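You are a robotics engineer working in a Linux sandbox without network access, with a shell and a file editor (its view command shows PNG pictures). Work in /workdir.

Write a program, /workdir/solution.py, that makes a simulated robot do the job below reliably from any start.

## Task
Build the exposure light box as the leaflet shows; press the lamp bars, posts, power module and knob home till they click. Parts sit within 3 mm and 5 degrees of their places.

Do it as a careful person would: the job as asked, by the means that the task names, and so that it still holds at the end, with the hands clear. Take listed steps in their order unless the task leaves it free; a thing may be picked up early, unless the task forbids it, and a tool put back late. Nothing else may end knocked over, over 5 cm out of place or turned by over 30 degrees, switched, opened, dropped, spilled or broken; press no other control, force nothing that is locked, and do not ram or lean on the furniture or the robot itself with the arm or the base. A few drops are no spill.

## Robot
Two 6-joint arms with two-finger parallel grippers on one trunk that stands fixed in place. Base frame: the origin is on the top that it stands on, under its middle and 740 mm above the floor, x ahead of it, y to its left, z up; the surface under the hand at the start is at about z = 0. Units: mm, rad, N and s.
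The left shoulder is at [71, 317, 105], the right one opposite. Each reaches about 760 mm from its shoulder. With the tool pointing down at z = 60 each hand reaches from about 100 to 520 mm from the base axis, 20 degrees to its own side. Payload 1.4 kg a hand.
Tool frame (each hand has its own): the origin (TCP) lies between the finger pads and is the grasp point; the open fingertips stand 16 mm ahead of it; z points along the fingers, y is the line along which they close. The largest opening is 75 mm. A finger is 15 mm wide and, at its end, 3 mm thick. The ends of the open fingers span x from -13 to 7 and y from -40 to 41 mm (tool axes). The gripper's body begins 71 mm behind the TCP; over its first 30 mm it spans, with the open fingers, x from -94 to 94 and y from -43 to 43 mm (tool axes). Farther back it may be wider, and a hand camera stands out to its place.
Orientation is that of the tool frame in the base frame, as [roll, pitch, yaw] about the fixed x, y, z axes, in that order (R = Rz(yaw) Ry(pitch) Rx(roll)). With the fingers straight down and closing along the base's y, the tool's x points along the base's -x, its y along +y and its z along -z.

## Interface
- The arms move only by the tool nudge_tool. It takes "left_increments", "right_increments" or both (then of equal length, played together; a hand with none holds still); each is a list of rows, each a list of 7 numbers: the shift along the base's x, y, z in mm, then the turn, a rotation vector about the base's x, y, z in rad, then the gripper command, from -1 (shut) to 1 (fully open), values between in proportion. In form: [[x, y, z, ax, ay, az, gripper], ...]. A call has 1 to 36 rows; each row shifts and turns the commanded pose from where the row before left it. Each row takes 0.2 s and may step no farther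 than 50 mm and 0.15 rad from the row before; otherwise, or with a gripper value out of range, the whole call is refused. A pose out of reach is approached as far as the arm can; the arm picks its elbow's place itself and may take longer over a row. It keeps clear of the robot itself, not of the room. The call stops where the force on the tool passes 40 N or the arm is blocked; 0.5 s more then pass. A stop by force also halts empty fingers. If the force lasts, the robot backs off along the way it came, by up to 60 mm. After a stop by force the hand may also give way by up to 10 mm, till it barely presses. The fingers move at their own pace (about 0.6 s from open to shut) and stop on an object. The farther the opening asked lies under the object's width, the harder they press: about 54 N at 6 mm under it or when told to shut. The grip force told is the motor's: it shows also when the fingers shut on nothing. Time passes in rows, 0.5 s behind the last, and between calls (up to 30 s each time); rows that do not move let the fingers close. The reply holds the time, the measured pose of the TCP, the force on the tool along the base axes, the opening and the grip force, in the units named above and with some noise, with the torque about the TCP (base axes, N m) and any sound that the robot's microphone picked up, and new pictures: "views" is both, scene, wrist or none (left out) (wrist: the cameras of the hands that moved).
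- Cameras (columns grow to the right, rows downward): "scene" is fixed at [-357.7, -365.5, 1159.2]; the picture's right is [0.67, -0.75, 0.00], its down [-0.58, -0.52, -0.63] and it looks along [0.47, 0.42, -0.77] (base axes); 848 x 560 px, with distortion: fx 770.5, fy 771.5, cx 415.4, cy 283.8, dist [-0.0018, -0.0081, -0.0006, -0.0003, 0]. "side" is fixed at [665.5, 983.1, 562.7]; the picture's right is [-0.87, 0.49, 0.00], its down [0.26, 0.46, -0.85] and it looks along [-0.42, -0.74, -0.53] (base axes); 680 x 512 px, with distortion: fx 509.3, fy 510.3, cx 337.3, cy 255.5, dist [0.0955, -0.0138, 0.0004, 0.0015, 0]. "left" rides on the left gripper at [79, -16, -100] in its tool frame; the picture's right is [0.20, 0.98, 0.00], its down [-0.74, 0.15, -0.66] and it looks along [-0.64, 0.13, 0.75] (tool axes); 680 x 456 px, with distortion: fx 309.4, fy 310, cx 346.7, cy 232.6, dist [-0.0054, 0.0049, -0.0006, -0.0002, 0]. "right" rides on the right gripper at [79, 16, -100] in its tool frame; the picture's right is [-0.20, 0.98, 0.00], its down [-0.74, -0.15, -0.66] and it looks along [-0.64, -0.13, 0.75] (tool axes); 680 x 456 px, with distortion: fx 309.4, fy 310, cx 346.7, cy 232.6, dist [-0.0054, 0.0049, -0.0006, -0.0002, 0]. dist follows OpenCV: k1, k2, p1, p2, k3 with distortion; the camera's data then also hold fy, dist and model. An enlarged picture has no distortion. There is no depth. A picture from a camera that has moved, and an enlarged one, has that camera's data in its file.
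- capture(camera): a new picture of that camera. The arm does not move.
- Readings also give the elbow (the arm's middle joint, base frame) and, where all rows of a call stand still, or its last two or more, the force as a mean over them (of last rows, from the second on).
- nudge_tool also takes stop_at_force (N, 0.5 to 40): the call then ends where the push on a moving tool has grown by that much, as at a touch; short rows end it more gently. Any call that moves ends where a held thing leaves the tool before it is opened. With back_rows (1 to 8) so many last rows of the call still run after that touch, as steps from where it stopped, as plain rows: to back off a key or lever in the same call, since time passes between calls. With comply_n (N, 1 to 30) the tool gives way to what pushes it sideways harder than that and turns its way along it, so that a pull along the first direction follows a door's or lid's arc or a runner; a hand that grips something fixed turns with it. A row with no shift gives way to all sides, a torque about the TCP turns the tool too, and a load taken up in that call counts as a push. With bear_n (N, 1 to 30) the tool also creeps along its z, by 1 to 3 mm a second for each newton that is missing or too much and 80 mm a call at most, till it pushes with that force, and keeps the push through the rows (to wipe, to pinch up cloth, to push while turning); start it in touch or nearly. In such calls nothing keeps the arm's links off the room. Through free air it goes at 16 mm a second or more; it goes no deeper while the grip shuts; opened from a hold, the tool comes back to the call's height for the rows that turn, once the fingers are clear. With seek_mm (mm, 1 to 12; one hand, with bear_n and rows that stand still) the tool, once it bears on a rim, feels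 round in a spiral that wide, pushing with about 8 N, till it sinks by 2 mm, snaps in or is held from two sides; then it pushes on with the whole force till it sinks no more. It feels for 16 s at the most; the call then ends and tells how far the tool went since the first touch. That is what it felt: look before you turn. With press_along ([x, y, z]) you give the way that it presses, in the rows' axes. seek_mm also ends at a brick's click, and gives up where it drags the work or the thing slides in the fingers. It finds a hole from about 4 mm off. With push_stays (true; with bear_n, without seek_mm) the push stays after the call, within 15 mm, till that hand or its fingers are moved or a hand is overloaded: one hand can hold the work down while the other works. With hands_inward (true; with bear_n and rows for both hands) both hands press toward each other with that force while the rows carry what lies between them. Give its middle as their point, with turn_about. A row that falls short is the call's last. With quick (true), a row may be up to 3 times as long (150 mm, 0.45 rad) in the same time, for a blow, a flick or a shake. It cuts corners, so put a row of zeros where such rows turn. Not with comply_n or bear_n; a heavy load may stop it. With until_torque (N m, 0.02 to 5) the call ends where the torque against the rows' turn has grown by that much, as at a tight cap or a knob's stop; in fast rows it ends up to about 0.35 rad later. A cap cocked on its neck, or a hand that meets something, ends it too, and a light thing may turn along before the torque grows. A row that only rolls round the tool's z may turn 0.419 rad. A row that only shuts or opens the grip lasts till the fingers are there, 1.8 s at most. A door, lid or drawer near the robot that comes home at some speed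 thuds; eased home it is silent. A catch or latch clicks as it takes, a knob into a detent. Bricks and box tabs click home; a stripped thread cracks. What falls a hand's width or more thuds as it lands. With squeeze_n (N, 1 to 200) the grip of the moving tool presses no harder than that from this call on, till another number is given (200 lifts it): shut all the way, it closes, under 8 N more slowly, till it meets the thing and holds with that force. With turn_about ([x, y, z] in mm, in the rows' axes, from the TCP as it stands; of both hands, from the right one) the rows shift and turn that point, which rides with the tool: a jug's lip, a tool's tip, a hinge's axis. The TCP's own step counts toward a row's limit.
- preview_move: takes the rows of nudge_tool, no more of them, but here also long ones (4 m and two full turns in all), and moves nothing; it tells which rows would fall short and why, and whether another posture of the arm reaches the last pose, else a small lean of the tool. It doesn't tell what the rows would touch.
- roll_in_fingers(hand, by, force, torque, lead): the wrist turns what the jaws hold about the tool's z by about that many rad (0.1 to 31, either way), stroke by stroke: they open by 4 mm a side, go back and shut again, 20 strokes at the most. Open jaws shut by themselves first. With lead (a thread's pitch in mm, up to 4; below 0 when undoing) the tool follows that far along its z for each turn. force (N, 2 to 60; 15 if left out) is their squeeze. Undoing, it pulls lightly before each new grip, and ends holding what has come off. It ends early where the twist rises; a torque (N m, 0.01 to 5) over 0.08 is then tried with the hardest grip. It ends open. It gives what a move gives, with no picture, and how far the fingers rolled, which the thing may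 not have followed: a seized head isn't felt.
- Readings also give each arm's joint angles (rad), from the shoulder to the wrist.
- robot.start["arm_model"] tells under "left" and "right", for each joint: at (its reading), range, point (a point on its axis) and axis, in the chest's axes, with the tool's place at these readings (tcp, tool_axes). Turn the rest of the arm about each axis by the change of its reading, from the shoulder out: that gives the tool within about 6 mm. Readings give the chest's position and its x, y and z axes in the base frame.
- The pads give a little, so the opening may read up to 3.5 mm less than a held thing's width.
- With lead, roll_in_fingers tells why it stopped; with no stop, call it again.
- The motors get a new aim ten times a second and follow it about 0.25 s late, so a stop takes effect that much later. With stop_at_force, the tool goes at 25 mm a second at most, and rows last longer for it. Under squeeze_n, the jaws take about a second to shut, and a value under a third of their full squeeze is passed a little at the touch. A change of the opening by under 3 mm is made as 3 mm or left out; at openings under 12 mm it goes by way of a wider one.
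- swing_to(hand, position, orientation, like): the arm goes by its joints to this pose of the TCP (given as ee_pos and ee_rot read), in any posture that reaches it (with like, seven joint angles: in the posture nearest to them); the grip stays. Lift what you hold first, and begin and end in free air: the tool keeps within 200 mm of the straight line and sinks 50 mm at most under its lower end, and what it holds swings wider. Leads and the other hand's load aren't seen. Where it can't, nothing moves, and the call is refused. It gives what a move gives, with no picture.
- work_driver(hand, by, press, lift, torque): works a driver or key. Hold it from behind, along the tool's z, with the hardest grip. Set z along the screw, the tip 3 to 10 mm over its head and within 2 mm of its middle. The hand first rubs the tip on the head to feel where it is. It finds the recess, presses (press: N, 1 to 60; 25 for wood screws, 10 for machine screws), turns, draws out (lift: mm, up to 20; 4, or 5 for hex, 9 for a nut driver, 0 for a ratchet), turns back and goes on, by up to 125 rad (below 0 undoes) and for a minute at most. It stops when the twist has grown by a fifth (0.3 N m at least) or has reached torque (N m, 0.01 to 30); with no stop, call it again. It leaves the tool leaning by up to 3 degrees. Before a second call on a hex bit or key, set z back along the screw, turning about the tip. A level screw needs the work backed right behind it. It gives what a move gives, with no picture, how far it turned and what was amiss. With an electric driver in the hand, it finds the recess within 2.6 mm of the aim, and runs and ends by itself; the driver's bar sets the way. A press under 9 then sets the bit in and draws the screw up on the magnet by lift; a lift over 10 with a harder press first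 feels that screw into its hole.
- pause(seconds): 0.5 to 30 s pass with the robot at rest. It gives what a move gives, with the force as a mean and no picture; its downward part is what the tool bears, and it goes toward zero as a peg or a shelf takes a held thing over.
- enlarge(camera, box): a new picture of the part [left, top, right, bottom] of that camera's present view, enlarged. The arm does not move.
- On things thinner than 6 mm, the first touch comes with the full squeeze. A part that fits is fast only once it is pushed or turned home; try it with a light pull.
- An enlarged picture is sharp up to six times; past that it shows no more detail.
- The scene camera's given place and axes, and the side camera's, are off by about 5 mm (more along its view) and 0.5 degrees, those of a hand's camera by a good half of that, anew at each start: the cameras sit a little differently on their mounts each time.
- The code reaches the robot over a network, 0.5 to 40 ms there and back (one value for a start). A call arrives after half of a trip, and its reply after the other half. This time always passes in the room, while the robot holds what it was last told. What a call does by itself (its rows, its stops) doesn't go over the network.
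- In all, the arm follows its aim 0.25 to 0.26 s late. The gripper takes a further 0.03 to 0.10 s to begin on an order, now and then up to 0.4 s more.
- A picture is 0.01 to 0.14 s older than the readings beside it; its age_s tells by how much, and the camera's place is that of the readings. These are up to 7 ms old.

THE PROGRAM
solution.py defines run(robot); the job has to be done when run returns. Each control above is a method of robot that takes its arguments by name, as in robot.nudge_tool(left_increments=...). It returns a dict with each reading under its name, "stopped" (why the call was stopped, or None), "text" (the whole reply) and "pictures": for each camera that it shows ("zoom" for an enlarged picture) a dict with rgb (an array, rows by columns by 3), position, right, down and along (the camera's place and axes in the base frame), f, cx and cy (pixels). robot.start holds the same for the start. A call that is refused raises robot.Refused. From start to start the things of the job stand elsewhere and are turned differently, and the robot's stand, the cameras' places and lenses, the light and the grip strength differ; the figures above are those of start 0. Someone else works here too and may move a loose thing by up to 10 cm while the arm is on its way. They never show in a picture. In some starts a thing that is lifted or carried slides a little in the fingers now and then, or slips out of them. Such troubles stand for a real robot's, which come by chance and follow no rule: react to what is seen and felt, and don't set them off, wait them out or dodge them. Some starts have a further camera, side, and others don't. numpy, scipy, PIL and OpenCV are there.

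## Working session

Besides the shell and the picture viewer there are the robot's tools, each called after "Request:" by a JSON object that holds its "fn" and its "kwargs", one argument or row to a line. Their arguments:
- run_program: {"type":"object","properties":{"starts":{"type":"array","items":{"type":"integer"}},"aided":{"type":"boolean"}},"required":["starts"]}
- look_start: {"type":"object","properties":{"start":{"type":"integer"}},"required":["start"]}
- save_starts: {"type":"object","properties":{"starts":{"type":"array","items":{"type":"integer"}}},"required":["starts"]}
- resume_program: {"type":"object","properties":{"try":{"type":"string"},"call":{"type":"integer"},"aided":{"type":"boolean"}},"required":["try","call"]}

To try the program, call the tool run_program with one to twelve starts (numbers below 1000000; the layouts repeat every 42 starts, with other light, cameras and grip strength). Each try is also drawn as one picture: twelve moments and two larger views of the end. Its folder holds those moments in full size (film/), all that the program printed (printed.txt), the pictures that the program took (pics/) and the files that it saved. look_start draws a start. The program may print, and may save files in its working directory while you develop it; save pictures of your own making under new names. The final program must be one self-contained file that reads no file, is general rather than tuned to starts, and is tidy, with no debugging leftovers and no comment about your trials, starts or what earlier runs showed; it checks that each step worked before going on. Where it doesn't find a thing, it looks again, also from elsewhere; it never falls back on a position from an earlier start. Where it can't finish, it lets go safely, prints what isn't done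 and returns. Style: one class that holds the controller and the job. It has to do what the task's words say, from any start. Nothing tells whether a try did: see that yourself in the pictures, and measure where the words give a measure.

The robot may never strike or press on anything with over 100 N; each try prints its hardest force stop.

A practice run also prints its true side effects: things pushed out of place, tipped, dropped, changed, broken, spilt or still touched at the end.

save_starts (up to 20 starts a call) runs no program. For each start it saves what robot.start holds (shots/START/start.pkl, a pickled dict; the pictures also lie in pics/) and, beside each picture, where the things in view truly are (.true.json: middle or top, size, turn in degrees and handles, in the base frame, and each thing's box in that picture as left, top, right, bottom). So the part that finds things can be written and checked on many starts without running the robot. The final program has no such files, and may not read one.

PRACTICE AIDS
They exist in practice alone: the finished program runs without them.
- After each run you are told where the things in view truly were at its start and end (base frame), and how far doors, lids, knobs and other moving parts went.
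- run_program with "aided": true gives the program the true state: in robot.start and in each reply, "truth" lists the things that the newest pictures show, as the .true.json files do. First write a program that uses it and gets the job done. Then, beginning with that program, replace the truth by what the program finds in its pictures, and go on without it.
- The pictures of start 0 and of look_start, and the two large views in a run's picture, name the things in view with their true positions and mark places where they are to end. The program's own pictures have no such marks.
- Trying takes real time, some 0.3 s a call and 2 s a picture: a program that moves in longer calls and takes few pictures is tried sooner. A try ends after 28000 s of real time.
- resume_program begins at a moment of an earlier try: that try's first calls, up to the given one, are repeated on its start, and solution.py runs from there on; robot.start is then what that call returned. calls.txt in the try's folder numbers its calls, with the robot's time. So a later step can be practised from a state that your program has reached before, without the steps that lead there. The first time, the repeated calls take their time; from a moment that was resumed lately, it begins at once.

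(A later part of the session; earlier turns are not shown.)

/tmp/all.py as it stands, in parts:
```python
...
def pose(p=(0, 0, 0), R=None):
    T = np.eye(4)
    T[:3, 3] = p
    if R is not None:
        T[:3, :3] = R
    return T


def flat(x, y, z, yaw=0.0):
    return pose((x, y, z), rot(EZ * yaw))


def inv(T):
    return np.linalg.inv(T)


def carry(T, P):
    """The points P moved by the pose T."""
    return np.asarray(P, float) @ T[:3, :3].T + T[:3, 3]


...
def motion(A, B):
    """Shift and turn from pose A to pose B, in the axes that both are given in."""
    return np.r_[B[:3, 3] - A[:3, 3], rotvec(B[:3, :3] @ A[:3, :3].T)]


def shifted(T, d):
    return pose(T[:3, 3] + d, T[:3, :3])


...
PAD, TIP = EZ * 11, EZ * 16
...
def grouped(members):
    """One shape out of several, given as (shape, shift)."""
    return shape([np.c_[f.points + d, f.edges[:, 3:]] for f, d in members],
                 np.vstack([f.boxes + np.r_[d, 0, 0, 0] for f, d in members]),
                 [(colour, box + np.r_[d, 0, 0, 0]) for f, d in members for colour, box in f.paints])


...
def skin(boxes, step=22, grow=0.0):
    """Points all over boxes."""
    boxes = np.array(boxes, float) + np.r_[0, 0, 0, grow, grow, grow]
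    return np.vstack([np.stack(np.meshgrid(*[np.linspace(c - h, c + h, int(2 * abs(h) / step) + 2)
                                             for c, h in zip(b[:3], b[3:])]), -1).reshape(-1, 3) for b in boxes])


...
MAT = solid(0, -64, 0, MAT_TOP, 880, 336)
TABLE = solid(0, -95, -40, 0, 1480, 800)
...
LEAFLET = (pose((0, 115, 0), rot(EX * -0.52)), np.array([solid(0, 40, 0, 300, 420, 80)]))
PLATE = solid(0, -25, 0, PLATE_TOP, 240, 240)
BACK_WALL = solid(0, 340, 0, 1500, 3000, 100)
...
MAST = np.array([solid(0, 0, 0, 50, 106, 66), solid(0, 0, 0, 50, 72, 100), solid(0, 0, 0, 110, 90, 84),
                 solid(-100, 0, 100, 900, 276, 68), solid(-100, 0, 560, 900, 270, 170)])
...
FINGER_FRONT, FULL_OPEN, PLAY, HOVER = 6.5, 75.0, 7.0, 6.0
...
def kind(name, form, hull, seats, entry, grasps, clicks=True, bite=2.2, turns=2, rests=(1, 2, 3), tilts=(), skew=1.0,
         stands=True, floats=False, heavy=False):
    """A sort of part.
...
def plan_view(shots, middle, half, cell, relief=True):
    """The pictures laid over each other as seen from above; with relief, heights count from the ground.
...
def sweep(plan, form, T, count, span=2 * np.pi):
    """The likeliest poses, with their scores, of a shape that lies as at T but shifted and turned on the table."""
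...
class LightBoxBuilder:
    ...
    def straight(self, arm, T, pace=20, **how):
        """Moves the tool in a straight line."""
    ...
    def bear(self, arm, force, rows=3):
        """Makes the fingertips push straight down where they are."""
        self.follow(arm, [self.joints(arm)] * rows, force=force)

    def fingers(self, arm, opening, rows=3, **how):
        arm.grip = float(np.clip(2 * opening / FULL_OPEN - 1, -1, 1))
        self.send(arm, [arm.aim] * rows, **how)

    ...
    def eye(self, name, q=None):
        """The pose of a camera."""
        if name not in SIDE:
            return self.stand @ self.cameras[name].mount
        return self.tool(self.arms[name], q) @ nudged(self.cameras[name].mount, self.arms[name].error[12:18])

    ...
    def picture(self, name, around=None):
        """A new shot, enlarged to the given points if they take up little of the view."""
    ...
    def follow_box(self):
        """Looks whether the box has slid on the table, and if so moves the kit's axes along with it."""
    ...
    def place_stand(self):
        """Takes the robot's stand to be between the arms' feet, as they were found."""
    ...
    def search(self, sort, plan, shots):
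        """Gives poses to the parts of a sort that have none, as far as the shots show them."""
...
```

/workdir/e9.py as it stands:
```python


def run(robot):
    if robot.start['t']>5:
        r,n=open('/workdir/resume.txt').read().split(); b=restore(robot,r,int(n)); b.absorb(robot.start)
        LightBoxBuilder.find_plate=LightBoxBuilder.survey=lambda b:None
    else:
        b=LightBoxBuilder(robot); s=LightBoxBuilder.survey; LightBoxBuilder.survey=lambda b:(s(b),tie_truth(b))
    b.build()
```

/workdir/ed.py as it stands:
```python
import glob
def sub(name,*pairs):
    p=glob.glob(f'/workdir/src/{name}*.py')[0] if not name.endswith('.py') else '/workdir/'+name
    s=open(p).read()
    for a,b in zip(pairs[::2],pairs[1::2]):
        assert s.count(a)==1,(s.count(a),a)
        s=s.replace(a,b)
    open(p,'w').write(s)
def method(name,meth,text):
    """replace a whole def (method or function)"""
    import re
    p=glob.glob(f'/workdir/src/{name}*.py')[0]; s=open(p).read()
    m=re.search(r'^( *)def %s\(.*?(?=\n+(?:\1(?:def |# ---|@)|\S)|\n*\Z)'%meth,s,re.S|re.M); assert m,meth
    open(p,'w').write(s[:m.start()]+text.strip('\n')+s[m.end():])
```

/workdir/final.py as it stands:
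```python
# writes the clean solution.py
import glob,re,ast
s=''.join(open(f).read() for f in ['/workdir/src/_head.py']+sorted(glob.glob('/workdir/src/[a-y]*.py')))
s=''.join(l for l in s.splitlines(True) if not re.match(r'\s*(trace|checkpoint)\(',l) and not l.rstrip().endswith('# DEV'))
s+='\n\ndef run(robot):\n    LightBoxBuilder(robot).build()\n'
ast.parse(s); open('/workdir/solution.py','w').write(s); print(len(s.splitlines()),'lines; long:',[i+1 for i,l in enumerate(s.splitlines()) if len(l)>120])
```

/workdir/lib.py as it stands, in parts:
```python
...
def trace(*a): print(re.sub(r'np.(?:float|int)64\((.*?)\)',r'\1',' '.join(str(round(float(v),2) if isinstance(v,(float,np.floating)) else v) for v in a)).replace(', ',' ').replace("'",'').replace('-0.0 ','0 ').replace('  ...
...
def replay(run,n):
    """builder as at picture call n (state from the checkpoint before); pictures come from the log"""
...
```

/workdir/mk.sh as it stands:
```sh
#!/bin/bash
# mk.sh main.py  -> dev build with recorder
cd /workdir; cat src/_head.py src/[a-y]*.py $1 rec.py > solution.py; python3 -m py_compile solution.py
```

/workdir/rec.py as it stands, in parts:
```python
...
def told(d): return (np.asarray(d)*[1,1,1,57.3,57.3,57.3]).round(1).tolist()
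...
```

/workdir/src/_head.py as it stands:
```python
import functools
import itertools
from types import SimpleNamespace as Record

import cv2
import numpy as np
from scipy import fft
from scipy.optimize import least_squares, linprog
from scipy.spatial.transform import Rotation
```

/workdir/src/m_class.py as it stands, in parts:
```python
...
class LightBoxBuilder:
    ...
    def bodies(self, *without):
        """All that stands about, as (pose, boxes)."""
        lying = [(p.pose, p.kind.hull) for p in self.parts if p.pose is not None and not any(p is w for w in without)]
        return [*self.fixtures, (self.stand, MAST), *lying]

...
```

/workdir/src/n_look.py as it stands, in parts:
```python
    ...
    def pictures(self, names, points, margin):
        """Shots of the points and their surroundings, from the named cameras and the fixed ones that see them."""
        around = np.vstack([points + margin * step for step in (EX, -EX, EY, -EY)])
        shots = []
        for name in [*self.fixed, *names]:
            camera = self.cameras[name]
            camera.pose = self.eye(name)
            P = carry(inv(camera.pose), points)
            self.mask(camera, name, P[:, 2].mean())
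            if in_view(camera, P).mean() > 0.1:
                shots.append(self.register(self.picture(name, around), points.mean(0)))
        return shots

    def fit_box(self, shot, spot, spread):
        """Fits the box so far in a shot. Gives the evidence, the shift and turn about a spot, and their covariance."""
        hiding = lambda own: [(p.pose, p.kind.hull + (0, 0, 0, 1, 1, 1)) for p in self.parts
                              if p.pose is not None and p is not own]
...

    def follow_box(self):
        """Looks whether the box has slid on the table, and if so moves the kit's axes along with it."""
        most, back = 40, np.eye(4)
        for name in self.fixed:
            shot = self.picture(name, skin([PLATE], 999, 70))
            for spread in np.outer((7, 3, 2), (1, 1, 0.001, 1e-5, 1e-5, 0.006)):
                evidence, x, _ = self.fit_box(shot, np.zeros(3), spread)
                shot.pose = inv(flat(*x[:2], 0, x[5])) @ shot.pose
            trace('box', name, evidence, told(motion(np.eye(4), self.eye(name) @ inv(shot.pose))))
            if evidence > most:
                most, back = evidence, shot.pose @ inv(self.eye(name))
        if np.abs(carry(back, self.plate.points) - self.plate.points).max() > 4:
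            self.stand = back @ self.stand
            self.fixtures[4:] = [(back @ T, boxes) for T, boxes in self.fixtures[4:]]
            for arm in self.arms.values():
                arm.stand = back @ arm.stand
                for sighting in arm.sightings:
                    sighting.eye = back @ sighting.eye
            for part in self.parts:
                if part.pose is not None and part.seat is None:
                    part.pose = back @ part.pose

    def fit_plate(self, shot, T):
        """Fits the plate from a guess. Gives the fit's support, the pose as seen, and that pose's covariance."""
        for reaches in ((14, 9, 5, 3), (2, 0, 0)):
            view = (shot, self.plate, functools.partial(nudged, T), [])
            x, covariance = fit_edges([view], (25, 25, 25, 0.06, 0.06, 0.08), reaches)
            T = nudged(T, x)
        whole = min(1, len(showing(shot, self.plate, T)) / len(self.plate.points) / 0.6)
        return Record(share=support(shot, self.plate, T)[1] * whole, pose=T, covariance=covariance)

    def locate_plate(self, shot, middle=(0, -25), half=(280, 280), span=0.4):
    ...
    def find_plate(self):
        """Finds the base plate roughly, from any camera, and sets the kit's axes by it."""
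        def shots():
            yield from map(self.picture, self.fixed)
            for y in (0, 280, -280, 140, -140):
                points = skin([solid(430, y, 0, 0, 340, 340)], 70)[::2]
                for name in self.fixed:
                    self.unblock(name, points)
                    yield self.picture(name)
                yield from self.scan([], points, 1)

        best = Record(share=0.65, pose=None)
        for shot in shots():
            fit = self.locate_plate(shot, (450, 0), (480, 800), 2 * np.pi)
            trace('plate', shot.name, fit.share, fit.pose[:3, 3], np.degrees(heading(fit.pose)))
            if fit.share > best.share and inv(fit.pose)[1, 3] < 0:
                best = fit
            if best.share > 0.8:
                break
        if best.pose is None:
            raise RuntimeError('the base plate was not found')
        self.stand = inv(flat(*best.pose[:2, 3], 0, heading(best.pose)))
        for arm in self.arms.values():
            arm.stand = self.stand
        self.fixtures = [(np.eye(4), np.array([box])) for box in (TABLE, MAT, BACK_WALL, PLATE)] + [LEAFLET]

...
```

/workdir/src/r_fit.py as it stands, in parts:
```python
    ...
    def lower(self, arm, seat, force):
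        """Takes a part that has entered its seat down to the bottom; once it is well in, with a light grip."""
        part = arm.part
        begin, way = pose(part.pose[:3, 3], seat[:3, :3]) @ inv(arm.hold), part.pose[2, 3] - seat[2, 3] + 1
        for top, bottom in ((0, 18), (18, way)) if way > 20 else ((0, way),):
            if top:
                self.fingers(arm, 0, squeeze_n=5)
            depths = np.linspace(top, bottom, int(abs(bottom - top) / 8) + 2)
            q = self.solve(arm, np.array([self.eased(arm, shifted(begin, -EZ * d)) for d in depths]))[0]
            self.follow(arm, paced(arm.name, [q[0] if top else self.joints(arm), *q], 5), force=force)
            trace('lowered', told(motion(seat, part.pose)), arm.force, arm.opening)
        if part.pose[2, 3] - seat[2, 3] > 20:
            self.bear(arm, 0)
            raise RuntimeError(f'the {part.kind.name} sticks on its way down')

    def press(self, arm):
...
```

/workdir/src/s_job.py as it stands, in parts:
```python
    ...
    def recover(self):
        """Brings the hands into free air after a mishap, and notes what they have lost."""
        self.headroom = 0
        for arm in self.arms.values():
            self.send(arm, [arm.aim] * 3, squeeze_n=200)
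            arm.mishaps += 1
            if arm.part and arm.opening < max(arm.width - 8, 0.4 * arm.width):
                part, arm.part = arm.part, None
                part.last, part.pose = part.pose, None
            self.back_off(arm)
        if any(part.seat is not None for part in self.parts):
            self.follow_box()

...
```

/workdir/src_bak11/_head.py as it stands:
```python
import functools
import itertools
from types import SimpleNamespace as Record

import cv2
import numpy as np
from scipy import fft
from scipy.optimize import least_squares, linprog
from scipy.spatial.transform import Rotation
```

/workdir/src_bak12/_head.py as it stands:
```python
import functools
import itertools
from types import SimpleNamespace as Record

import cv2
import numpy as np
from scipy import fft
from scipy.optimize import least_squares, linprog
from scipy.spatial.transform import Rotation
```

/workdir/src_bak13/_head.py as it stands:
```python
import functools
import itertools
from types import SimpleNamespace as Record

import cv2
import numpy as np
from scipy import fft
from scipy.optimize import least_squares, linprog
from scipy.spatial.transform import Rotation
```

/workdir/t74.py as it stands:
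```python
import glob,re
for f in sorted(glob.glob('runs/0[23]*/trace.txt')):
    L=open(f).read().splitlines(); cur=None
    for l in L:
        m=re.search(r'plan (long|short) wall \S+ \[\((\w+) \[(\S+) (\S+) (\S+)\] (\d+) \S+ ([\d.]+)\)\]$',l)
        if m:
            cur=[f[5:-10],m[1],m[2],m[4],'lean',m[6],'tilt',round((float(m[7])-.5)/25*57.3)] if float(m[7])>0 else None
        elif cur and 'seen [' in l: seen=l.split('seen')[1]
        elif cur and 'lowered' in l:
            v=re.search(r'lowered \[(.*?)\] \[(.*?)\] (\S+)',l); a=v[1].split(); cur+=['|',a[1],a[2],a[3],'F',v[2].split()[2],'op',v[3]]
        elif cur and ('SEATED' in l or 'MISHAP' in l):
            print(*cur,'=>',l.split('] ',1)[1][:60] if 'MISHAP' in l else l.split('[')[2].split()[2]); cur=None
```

View /workdir/m1.png

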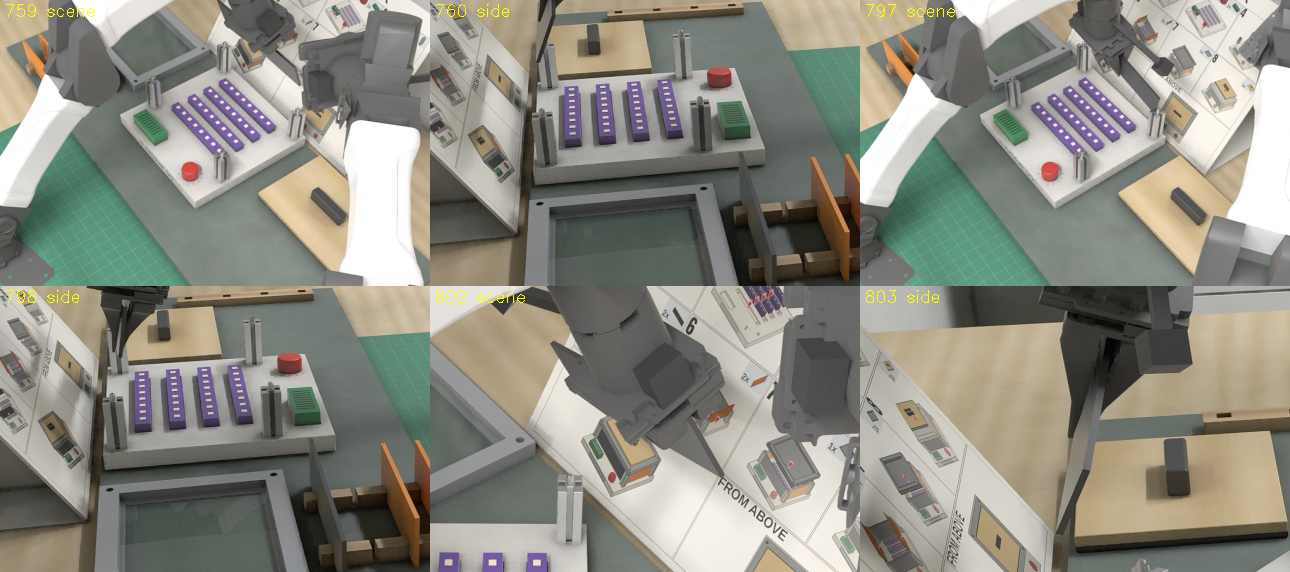

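```bash
cd /workdir && cat > t75.py <<'E'
import glob,re
for f in sorted(glob.glob('runs/03[2-9]*/trace.txt')):
    o=[]
    for l in open(f):
        m=re.search(r'^\[(\d+) .* reg \[(.*?)\] moved',l)
        if m:
            e=[int(x) for x in re.findall(r'\] (-?\d+)\)',m[2])]
            if e: o.append((sum(e),max(e),int(m[1])))
    print(f[5:-10],sorted(o)[:4])
E
python3 t75.py; grep " box " runs/036_start84/trace.txt | cut -c1-120 | head; sed -n '/^def replay/,/^def /p' lib.py
```

```text
032_start105 [(0, 0, 439), (7, 7, 141), (7, 7, 393), (7, 7, 402)]
032_start44 [(0, 0, 291), (0, 0, 300), (0, 0, 367), (0, 0, 376)]
032_start45 [(0, 0, 70), (0, 0, 79), (0, 0, 174), (0, 0, 182)]
032_start46 [(0, 0, 68), (0, 0, 76), (0, 0, 219), (0, 0, 227)]
032_start47 []
032_start49 [(0, 0, 224), (0, 0, 233), (0, 0, 392), (1, 1, 383)]
035_start131 [(0, 0, 160), (0, 0, 199), (0, 0, 209), (0, 0, 456)]
035_start149 [(0, 0, 141), (0, 0, 148), (0, 0, 232), (0, 0, 534)]
035_start152 [(0, 0, 180), (0, 0, 187), (0, 0, 565), (7, 7, 256)]
035_start155 [(0, 0, 75), (0, 0, 82), (0, 0, 179), (0, 0, 188)]
035_start171 [(0, 0, 145), (0, 0, 152), (0, 0, 246), (0, 0, 255)]
035_start47 [(0, 0, 82), (0, 0, 90), (0, 0, 155), (0, 0, 162)]
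036_start108 [(0, 0, 76), (0, 0, 85), (0, 0, 288), (0, 0, 296)]
036_start109 [(0, 0, 219), (0, 0, 228), (0, 0, 279), (0, 0, 288)]
036_start111 [(0, 0, 178), (0, 0, 187), (0, 0, 420), (0, 0, 429)]
036_start84 [(-1669, -389, 952), (-1451, -113, 838), (-1301, -312, 934), (-1297, -321, 940)]
036_start85 [(0, 0, 204), (0, 0, 213), (0, 0, 254), (0, 0, 439)]
036_start95 [(0, 0, 185), (0, 0, 194), (4, 4, 247), (5, 5, 289)]
[366 t552] box scene 290.37 [-0.3 0.3 0 0 0 -0.0]
[367 t552] box side 268.77 [0.2 0 0.0 0 0.0 0.0]
[759 t1091] box scene 372.79 [-0.3 0.3 0 0.0 0 -0.0]
[760 t1091] box side 334.84 [0.1 0.1 0 0.0 0 -0.0]
[797 t1139] box scene 325.31 [-1.1 0.6 0 0.0 0 0.1]
[798 t1139] box side 267.56 [1.4 -0.4 0 0 0 -0.1]
[882 t1329] box scene -369.73 [-35.0 50.5 0 0.0 0 -9.7]
[883 t1329] box side -427.31 [-16.5 5.4 0 0.0 0 2.4]
[899 t1361] box scene -250.02 [-79.3 43.0 0 0 0 8.4]
[900 t1361] box side -413.91 [-10.0 -7.4 0 0.0 0 2.8]
def replay(run,n):
    """builder as at picture call n (state from the checkpoint before); pictures come from the log"""
    L=logged(run); c=max(k for k in (int(f.split('_')[-1][:-3]) for f in glob.glob(f'/workdir/runs/{run}/state_*.gz')) if k<n)
    while L[n][1]!='nudge_tool': n-=1
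    pics={}; m=n+1
    while m in L and L[m][1]!='nudge_tool': pics[L[m][2]['camera']]=dec(list(L[m][3]['pictures'].values())[0]); m+=1
    get=lambda camera,box=None: dict(pictures={'zoom':pics[camera],camera:pics[camera]})
    b=restore(Record(enlarge=get,capture=get,nudge_tool=lambda **k:L[n][3]),run,c); b.absorb(L[n][3]); _R.truth=[t for k in range(n,m) for t in L[k][3].get('truth') or []]
    if hasattr(b,'K'): b.K=kit_from_seats(b,L)
    b.pictures=lambda names,points,margin:b.__dict__.__setitem__('shots',[b.register(b.picture(k,points),points.mean(0)) for k in pics]) or b.shots
    return b
def before(run,n): return max(k for k in (int(f.split('_')[-1][:-3]) for f in glob.glob(f'/workdir/runs/{run}/state_*.gz')) if k<n)
```

```bash
cd /workdir && sed -i "s/runs\/03\[2-9\]\*/runs\/0[23][0781]*/" t75.py && python3 t75.py | grep -- "(-" ; python3 - <<'E'
from ed import *
method('n_look','follow_box','''    def follow_box(self):
        """Looks whether the box has slid on the table, and if so moves the kit's axes along with it."""
        built = grouped([(self.plate, np.zeros(3))] + [(p.kind.form, p.seat[:3, 3]) for p in self.parts
                                                       if p.seat is not None and p.kind.clicks])

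        def fit(shot, guess):
            shot = Record(**vars(shot))
            shot.pose = inv(guess) @ shot.pose
            for spread in np.outer((7, 3, 2), (1, 1, 0.001, 1e-5, 1e-5, 0.006)):
                evidence, x, _ = self.fit_box(shot, np.zeros(3), spread)
                shot.pose = inv(flat(*x[:2], 0, x[5])) @ shot.pose
            trace('box', shot.name, evidence, told(motion(np.eye(4), self.eye(shot.name) @ inv(shot.pose))))
            return evidence, shot.pose @ inv(self.eye(shot.name))

        shots = [self.picture(name, skin([PLATE], 999, 70)) for name in self.fixed]
        fits = [(40, np.eye(4))] + [fit(shot, np.eye(4)) for shot in shots]
        if shots and all(evidence <= 40 for evidence, _ in fits):
            plan = plan_view(shots, (0, -25), (300, 300), 4, relief=False)
            fits += [fit(shot, T) for _, T in sweep(plan, built, np.eye(4), 4, 2.0) for shot in shots]
        back = max(fits, key=lambda found: found[0])[1]
        if np.abs(carry(back, self.plate.points) - self.plate.points).max() > 4:
            self.stand = back @ self.stand
            self.fixtures[4:] = [(back @ T, boxes) for T, boxes in self.fixtures[4:]]
            for arm in self.arms.values():
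                arm.stand = back @ arm.stand
                for sighting in arm.sightings:
                    sighting.eye = back @ sighting.eye
            for part in self.parts:
                if part.pose is not None and part.seat is None:
                    part.pose = back @ part.pose
''')
sub('n_look',"""points.mean(0)))
        return shots

    def fit_box""","""points.mean(0)))
        if sum(shot.evidence for shot in shots) < -150:
            raise RuntimeError('the box is not where it was')
        return shots

    def fit_box""")
sub('s_job',"if any(part.seat is not None for part in self.parts):","if any(part.pose is not None for part in self.parts):")
E
cat > t76.py <<'E'
from lib import *
import time
for n in (797,882,899):
    b=replay('036_start84',n); t=time.time(); s=b.stand.copy(); b.follow_box(); print(n,told(motion(np.eye(4),s@inv(b.stand))),time.time()-t)
E
python3 t76.py
```

```text
028_start44 [(-9, 1, 139), (0, 0, 765), (0, 0, 774), (0, 0, 1007)]
028_start70 [(-2, 0, 287), (0, 0, 67), (0, 0, 75), (0, 0, 116)]
030_start71 [(-26, 22, 879), (-5, 22, 860), (0, 0, 219), (0, 0, 227)]
030_start86 [(-505, 0, 1578), (-478, -27, 2157), (-467, 0, 1738), (-457, 4, 2150)]
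box scene 324.0 [-1.1 0.6 0 0.0 0 0.1]
box side 265.77 [1.4 -0.4 0 0 0 -0.1]
797 [0.0, 0.0, 0.0, 0.0, 0.0, -0.0] 2.709892988204956
box scene -474.24 [10.2 32.7 0 0 0.0 0.1]
box side -437.18 [-9.8 -7.3 0 0 0 2.8]
box scene 267.27 [-18.8 -80.1 0 0 0 -36.1]
box side 482.24 [-18.3 -80.3 0 0.0 0 -36.2]
box scene 278.22 [-18.8 -80.1 0 0 0 -36.1]
box side 482.23 [-18.3 -80.3 0 0.0 0 -36.2]
box scene 276.2 [-18.8 -80.1 0 0.0 0 -36.1]
box side 482.24 [-18.3 -80.3 0 0 0 -36.2]
box scene 276.49 [-18.8 -80.1 0 0 0 -36.1]
box side 482.23 [-18.3 -80.3 0 0.0 0 -36.2]
882 [-18.3, -80.3, 0.0, 0.0, 0.0, -36.2] 21.443902015686035
box scene -247.57 [-81.3 41.6 0 0.0 0 9.5]
box side -416.0 [-10.0 -7.4 0 0.0 0 2.8]
box scene 269.89 [-18.8 -80.1 0 0 0.0 -36.1]
box side 450.3 [-18.3 -80.3 0 0.0 0 -36.2]
box scene 268.93 [-18.8 -80.1 0 0 0 -36.1]
box side 450.3 [-18.3 -80.3 0 0 0 -36.2]
box scene 269.56 [-18.8 -80.1 0 0.0 0 -36.1]
box side 450.3 [-18.3 -80.3 0 0.0 0 -36.2]
box scene 260.32 [-18.8 -80.1 0 0 0 -36.1]
box side 450.29 [-18.3 -80.3 0 0 0 -36.2]
899 [-18.3, -80.3, 0.0, -0.0, 0.0, -36.2] 18.9375
```

```bash
cd /workdir && python3 - <<'E'
from ed import *
sub('n_look',"self.fixtures[4:] = [(back @ T, boxes) for T, boxes in self.fixtures[4:]]","self.fixtures = [(back @ T, boxes) for T, boxes in self.fixtures]",
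"(TABLE, MAT, BACK_WALL, PLATE)] + [LEAFLET]","(TABLE, MAT, BACK_WALL)] + [LEAFLET]")
sub('m_class',"return [*self.fixtures, (self.stand, MAST), *lying]","return [*self.fixtures, (np.eye(4), np.array([PLATE])), (self.stand, MAST), *lying]")
sub('r_fit',"""        if part.pose[2, 3] - seat[2, 3] > 20:
            self.bear(arm, 0)
            raise RuntimeError(f'the {part.kind.name} sticks on its way down')
""",'''        if way > 20 and part.pose[2, 3] - seat[2, 3] > 4:
            self.unbind(arm, seat)

    def unbind(self, arm, seat):
        """Frees a wall that leans and binds in its slots: the fingers part, and one rights it till it slides home."""
        self.bear(arm, 0)
        tool, across, slack = self.tool(arm), seat[:3, 1], 2 * PLAY
        self.fingers(arm, arm.width + slack, 4, squeeze_n=200)
        shift = across @ (seat[:3, 3] - carry(tool, TIP)) + np.sign(across @ tool[:3, 2]) * (slack / 2 - 1)
        self.straight(arm, shifted(tool, across * shift), 2, force=0)
        self.straight(arm, shifted(tool, across * (across @ (seat - tool)[:3, 3])), 2, force=0)
        trace('unbind', shift, arm.opening, arm.force, self.heard)
''')
E
grep -n "fixtures" src/*.py | cut -c1-140
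```

```text
src/m_class.py:13:        self.stand, self.fixtures = np.eye(4), [(np.eye(4), UNEXPLORED)]
src/m_class.py:146:        return [*self.fixtures, (np.eye(4), np.array([PLATE])), (self.stand, MAST), *lying]
src/n_look.py:109:            self.fixtures = [(back @ T, boxes) for T, boxes in self.fixtures]
src/n_look.py:186:        self.fixtures = [(np.eye(4), np.array([box])) for box in (TABLE, MAT, BACK_WALL)] + [LEAFLET]
src/o_find.py:29:                self.fixtures.append((fit.pose, boxes))
```

```bash
cd /workdir && python3 - <<'E'
from ed import *
sub('r_fit',"""        self.straight(arm, shifted(tool, across * (across @ (seat - tool)[:3, 3])), 2, force=0)
""","")
E
(timeout 500 python3 mock.py 0 MISHAP unbind | tail -8); python3 final.py; ./mk.sh e9.py
```

```text
The light box is built.
0 ok 438 calls 814 s; cpu 45 8 detours
2503 lines; long: []
```

Request:
{"fn": "run_program", "kwargs": {
  "starts": [84,126,138,139,151,133],
  "aided": true
}}

```text
start 84: the program ran to its end; ended at 1296 s after 972 calls; force stops 0; side effects: none; picture: runs/037_start84/film.png
truly, at the start (base frame, mm): short wall middle [350.0, 527.0, 41.0], turned -103.0 degrees; short wall middle [383.0, 519.0, 41.0], turned -103.0 degrees; long wall middle [416.0, 512.0, 41.0], turned -103.0 degrees; long wall middle [449.0, 504.0, 41.0], turned -103.0 degrees; glass top middle [564.0, 477.0, 17.0], turned -103.0 degrees; pressure lid middle [458.0, -57.0, 28.0], turned -103.0 degrees; lamp bar middle [132.0, -9.0, 8.0], turned 121.0 degrees; lamp bar middle [273.0, -10.0, 17.0], turned -103.0 degrees; lamp bar middle [316.0, -19.0, 17.0], turned -103.0 degrees; lamp bar middle [273.0, -234.0, 13.0], turned 9.0 degrees; corner post middle [229.0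, -148.0, 52.0], turned -103.0 degrees; corner post middle [283.0, -161.0, 52.0], turned -103.0 degrees; corner post middle [336.0, -173.0, 52.0], turned -103.0 degrees; corner post middle [390.0, -185.0, 52.0], turned -103.0 degrees; power module middle [313.0, 294.0, 21.0], turned -103.0 degrees; timer knob middle [153.0, 132.0, 10.0], turned 31.0 degrees
truly, at the end (base frame, mm): short wall middle [515.0, 300.0, 63.0], turned 167.0 degrees; short wall middle [467.0, 95.0, 63.0], turned 167.0 degrees; long wall middle [569.0, 179.0, 63.0], turned 77.0 degrees; long wall middle [413.0, 216.0, 63.0], turned 77.0 degrees; glass top middle [492.0, 197.0, 101.0], turned -103.0 degrees; pressure lid middle [491.0, 197.0, 118.0], turned -103.0 degrees; lamp bar middle [544.0, 185.0, 36.0], turned -103.0 degrees; lamp bar middle [509.0, 193.0, 36.0], turned -103.0 degrees; lamp bar middle [473.0, 201.0, 36.0], turned -103.0 degrees; lamp bar middle [438.0, 209.0, 36.0], turned 77.0 degrees; corner post middle [593.0, 281.0, 62.0], turned -13.0 degrees; corner post middle [545.0, 76.0, 62.0], turned -13.0 degrees; corner post middle [437.0, 317.0, 62.0], turned -13.0 degrees; corner post middle [389.0, 113.0, 62.0], turned -13.0 degrees; power module middle [386.0, 277.0, 38.0], turned 77.0 degrees; timer knob middle [358.0, 156.0, 44.0], turned -87.0 degrees
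The light box is built.

start 126: the program ran to its end; ended at 1400 s after 1063 calls; force stops 0; side effects: none; picture: runs/037_start126/film.png
truly, at the start (base frame, mm): short wall middle [350.0, 527.0, 41.0], turned -103.0 degrees; short wall middle [383.0, 519.0, 41.0], turned -103.0 degrees; long wall middle [416.0, 512.0, 41.0], turned -103.0 degrees; long wall middle [449.0, 504.0, 41.0], turned -103.0 degrees; glass top middle [564.0, 477.0, 17.0], turned -103.0 degrees; pressure lid middle [458.0, -57.0, 28.0], turned -103.0 degrees; lamp bar middle [132.0, -9.0, 8.0], turned 121.0 degrees; lamp bar middle [273.0, -10.0, 17.0], turned -103.0 degrees; lamp bar middle [316.0, -19.0, 17.0], turned -103.0 degrees; lamp bar middle [273.0, -234.0, 13.0], turned 9.0 degrees; corner post middle [229.0, -148.0, 52.0], turned -103.0 degrees; corner post middle [283.0, -161.0, 52.0], turned -103.0 degrees; corner post middle [336.0, -173.0, 52.0], turned -103.0 degrees; corner post middle [390.0, -185.0, 52.0], turned -103.0 degrees; power module middle [313.0, 294.0, 21.0], turned -103.0 degrees; timer knob middle [153.0, 132.0, 10.0], turned 31.0 degrees
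truly, at the end (base frame, mm): short wall middle [514.0, 300.0, 63.0], turned 167.0 degrees; short wall middle [467.0, 95.0, 63.0], turned 167.0 degrees; long wall middle [569.0, 178.0, 63.0], turned 77.0 degrees; long wall middle [414.0, 215.0, 63.0], turned 77.0 degrees; glass top middle [492.0, 197.0, 101.0], turned -103.0 degrees; pressure lid middle [491.0, 197.0, 118.0], turned -103.0 degrees; lamp bar middle [544.0, 185.0, 36.0], turned 77.0 degrees; lamp bar middle [509.0, 193.0, 36.0], turned 77.0 degrees; lamp bar middle [474.0, 201.0, 36.0], turned -103.0 degrees; lamp bar middle [438.0, 209.0, 36.0], turned 77.0 degrees; corner post middle [593.0, 281.0, 62.0], turned -13.0 degrees; corner post middle [545.0, 76.0, 62.0], turned -13.0 degrees; corner post middle [437.0, 317.0, 62.0], turned -13.0 degrees; corner post middle [390.0, 112.0, 62.0], turned -13.0 degrees; power module middle [387.0, 277.0, 38.0], turned 77.0 degrees; timer knob middle [358.0, 156.0, 44.0], turned -81.0 degrees
Mishap: the timer knob is not where it was
The light box is built.

start 138: the program ran to its end; ended at 1313 s after 1025 calls; force stops 0; side effects: none; picture: runs/037_start138/film.png
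truly, at the start (base frame, mm): short wall middle [357.0, 598.0, 41.0], turned -104.0 degrees; short wall middle [390.0, 590.0, 41.0], turned -104.0 degrees; long wall middle [423.0, 581.0, 41.0], turned -104.0 degrees; long wall middle [456.0, 573.0, 41.0], turned -104.0 degrees; glass top middle [570.0, 544.0, 17.0], turned -104.0 degrees; pressure lid middle [452.0, 12.0, 28.0], turned -104.0 degrees; lamp bar middle [233.0, -228.0, 8.0], turned -53.0 degrees; lamp bar middle [193.0, -23.0, 17.0], turned -9.0 degrees; lamp bar middle [311.0, 53.0, 17.0], turned -104.0 degrees; lamp bar middle [448.0, -185.0, 16.0], turned -67.0 degrees; corner post middle [221.0, -74.0, 52.0], turned -104.0 degrees; corner post middle [274.0, -88.0, 52.0], turned -104.0 degrees; corner post middle [328.0, -101.0, 52.0], turned -104.0 degrees; corner post middle [381.0, -115.0, 52.0], turned -104.0 degrees; power module middle [208.0, 522.0, 12.0], turned -174.0 degrees; timer knob middle [144.0, 105.0, 10.0], turned -149.0 degrees
truly, at the end (base frame, mm): short wall middle [517.0, 367.0, 63.0], turned 166.0 degrees; short wall middle [464.0, 164.0, 63.0], turned 166.0 degrees; long wall middle [568.0, 245.0, 63.0], turned -104.0 degrees; long wall middle [413.0, 286.0, 63.0], turned -104.0 degrees; glass top middle [491.0, 266.0, 101.0], turned -104.0 degrees; pressure lid middle [491.0, 265.0, 118.0], turned -104.0 degrees; lamp bar middle [474.0, 269.0, 36.0], turned 75.0 degrees; lamp bar middle [508.0, 261.0, 36.0], turned 76.0 degrees; lamp bar middle [543.0, 252.0, 36.0], turned 75.0 degrees; lamp bar middle [439.0, 278.0, 36.0], turned 76.0 degrees; corner post middle [594.0, 347.0, 62.0], turned -15.0 degrees; corner post middle [542.0, 143.0, 62.0], turned -15.0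 degrees; corner post middle [439.0, 387.0, 62.0], turned -105.0 degrees; corner post middle [387.0, 183.0, 62.0], turned -104.0 degrees; power module middle [388.0, 348.0, 38.0], turned -104.0 degrees; timer knob middle [357.0, 227.0, 44.0], turned 148.0 degrees
The light box is built.

start 139: the program ran to its end; ended at 1291 s after 1019 calls; force stops 0; side effects: none; picture: runs/037_start139/film.png
truly, at the start (base frame, mm): short wall middle [232.0, 8.0, 41.0], turned -80.0 degrees; short wall middle [265.0, 14.0, 41.0], turned -80.0 degrees; long wall middle [299.0, 20.0, 41.0], turned -80.0 degrees; long wall middle [332.0, 26.0, 41.0], turned -80.0 degrees; glass top middle [449.0, 46.0, 17.0], turned -80.0 degrees; pressure lid middle [559.0, -488.0, 28.0], turned -80.0 degrees; lamp bar middle [269.0, -586.0, 14.0], turned -1.0 degrees; lamp bar middle [370.0, -516.0, 17.0], turned -80.0 degrees; lamp bar middle [413.0, -484.0, 17.0], turned 92.0 degrees; lamp bar middle [493.0, -735.0, 13.0], turned -117.0 degrees; corner post middle [383.0, -661.0, 52.0], turned -80.0 degrees; corner post middle [437.0, -651.0, 52.0], turned -80.0 degrees; corner post middle [492.0, -642.0, 52.0], turned -80.0 degrees; corner post middle [546.0, -633.0, 52.0], turned -80.0 degrees; power module middle [289.0, -221.0, 21.0], turned -80.0 degrees; timer knob middle [239.0, -105.0, 19.0], turned -172.0 degrees
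truly, at the end (base frame, mm): short wall middle [472.0, -137.0, 63.0], turned -170.0 degrees; short wall middle [508.0, -344.0, 63.0], turned -170.0 degrees; long wall middle [569.0, -227.0, 63.0], turned 100.0 degrees; long wall middle [412.0, -254.0, 63.0], turned 100.0 degrees; glass top middle [490.0, -241.0, 101.0], turned -80.0 degrees; pressure lid middle [491.0, -242.0, 118.0], turned -80.0 degrees; lamp bar middle [544.0, -232.0, 36.0], turned 100.0 degrees; lamp bar middle [508.0, -238.0, 36.0], turned 100.0 degrees; lamp bar middle [473.0, -244.0, 36.0], turned -80.0 degrees; lamp bar middle [437.0, -250.0, 36.0], turned -80.0 degrees; corner post middle [551.0, -124.0, 62.0], turned 11.0 degrees; corner post middle [587.0, -331.0, 62.0], turned 10.0 degrees; corner post middle [394.0, -151.0, 62.0], turned 10.0 degrees; corner post middle [430.0, -358.0, 62.0], turned -80.0 degrees; power module middle [363.0, -208.0, 38.0], turned 100.0 degrees; timer knob middle [384.0, -331.0, 44.0], turned -153.0 degrees
The light box is built.

start 151: the program ran to its end; ended at 1339 s after 1046 calls; force stops 0; side effects: none; picture: runs/037_start151/film.png
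truly, at the start (base frame, mm): short wall middle [522.0, 569.0, 41.0], turned -123.0 degrees; short wall middle [551.0, 551.0, 41.0], turned -123.0 degrees; long wall middle [579.0, 532.0, 41.0], turned -123.0 degrees; long wall middle [608.0, 513.0, 41.0], turned -123.0 degrees; glass top middle [706.0, 448.0, 17.0], turned -123.0 degrees; pressure lid middle [421.0, -16.0, 28.0], turned -123.0 degrees; lamp bar middle [162.0, 92.0, 15.0], turned -82.0 degrees; lamp bar middle [264.0, 93.0, 17.0], turned -123.0 degrees; lamp bar middle [301.0, 69.0, 17.0], turned -123.0 degrees; lamp bar middle [141.0, -104.0, 8.0], turned 138.0 degrees; corner post middle [175.0, -22.0, 52.0], turned -123.0 degrees; corner post middle [221.0, -52.0, 52.0], turned -123.0 degrees; corner post middle [267.0, -82.0, 52.0], turned -123.0 degrees; corner post middle [312.0, -113.0, 52.0], turned -123.0 degrees; power module middle [395.0, 583.0, 12.0], turned -111.0 degrees; timer knob middle [339.0, 259.0, 19.0], turned -123.0 degrees
truly, at the end (base frame, mm): short wall middle [598.0, 299.0, 63.0], turned 147.0 degrees; short wall middle [483.0, 123.0, 63.0], turned 147.0 degrees; long wall middle [607.0, 167.0, 63.0], turned -123.0 degrees; long wall middle [473.0, 255.0, 63.0], turned -123.0 degrees; glass top middle [541.0, 210.0, 101.0], turned -123.0 degrees; pressure lid middle [542.0, 211.0, 118.0], turned -123.0 degrees; lamp bar middle [525.0, 221.0, 36.0], turned -124.0 degrees; lamp bar middle [585.0, 181.0, 36.0], turned 56.0 degrees; lamp bar middle [555.0, 201.0, 36.0], turned 56.0 degrees; lamp bar middle [495.0, 240.0, 36.0], turned 56.0 degrees; corner post middle [665.0, 254.0, 62.0], turned -35.0 degrees; corner post middle [549.0, 79.0, 62.0], turned -124.0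 degrees; corner post middle [531.0, 342.0, 62.0], turned -124.0 degrees; corner post middle [415.0, 167.0, 62.0], turned -124.0 degrees; power module middle [470.0, 323.0, 38.0], turned -124.0 degrees; timer knob middle [401.0, 218.0, 44.0], turned -68.0 degrees
Mishap: the timer knob is not where it was
Mishap: the left arm was stopped: row 1 (row 1: the arm would meet the other arm; short by 10.0 mm and 0.035 rad)
The light box is built.

start 133: the program ran to its end; ended at 1285 s after 1015 calls; force stops 0; side effects: none; picture: runs/037_start133/film.png
truly, at the start (base frame, mm): short wall middle [247.0, 575.0, 41.0], turned -91.0 degrees; short wall middle [281.0, 575.0, 41.0], turned -91.0 degrees; long wall middle [315.0, 574.0, 41.0], turned -91.0 degrees; long wall middle [349.0, 573.0, 41.0], turned -91.0 degrees; glass top middle [467.0, 571.0, 17.0], turned -91.0 degrees; pressure lid middle [493.0, -15.0, 28.0], turned 178.0 degrees; lamp bar middle [156.0, -193.0, 8.0], turned 154.0 degrees; lamp bar middle [282.0, 34.0, 17.0], turned -91.0 degrees; lamp bar middle [326.0, 34.0, 17.0], turned -91.0 degrees; lamp bar middle [370.0, 33.0, 17.0], turned -91.0 degrees; corner post middle [268.0, -110.0, 52.0], turned -91.0 degrees; corner post middle [323.0, -111.0, 52.0], turned -91.0 degrees; corner post middle [378.0, -113.0, 52.0], turned -91.0 degrees; corner post middle [433.0, -114.0, 52.0], turned -91.0 degrees; power module middle [144.0, 435.0, 12.0], turned 175.0 degrees; timer knob middle [172.0, 110.0, 10.0], turned -2.0 degrees
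truly, at the end (base frame, mm): short wall middle [455.0, 386.0, 63.0], turned 179.0 degrees; short wall middle [450.0, 176.0, 63.0], turned 179.0 degrees; long wall middle [533.0, 280.0, 63.0], turned 89.0 degrees; long wall middle [373.0, 283.0, 63.0], turned 89.0 degrees; glass top middle [453.0, 282.0, 101.0], turned -91.0 degrees; pressure lid middle [453.0, 282.0, 118.0], turned -91.0 degrees; lamp bar middle [399.0, 282.0, 36.0], turned 88.0 degrees; lamp bar middle [507.0, 280.0, 36.0], turned -91.0 degrees; lamp bar middle [471.0, 281.0, 36.0], turned 89.0 degrees; lamp bar middle [435.0, 281.0, 36.0], turned -92.0 degrees; corner post middle [535.0, 384.0, 62.0], turned -1.0 degrees; corner post middle [531.0, 174.0, 62.0], turned -2.0 degrees; corner post middle [375.0, 388.0, 62.0], turned -2.0 degrees; corner post middle [371.0, 178.0, 62.0], turned -2.0 degrees; power module middle [334.0, 339.0, 38.0], turned 89.0 degrees; timer knob middle [332.0, 214.0, 44.0], turned 38.0 degrees
Mishap: the fingers do not get round the glass top
The light box is built.
```

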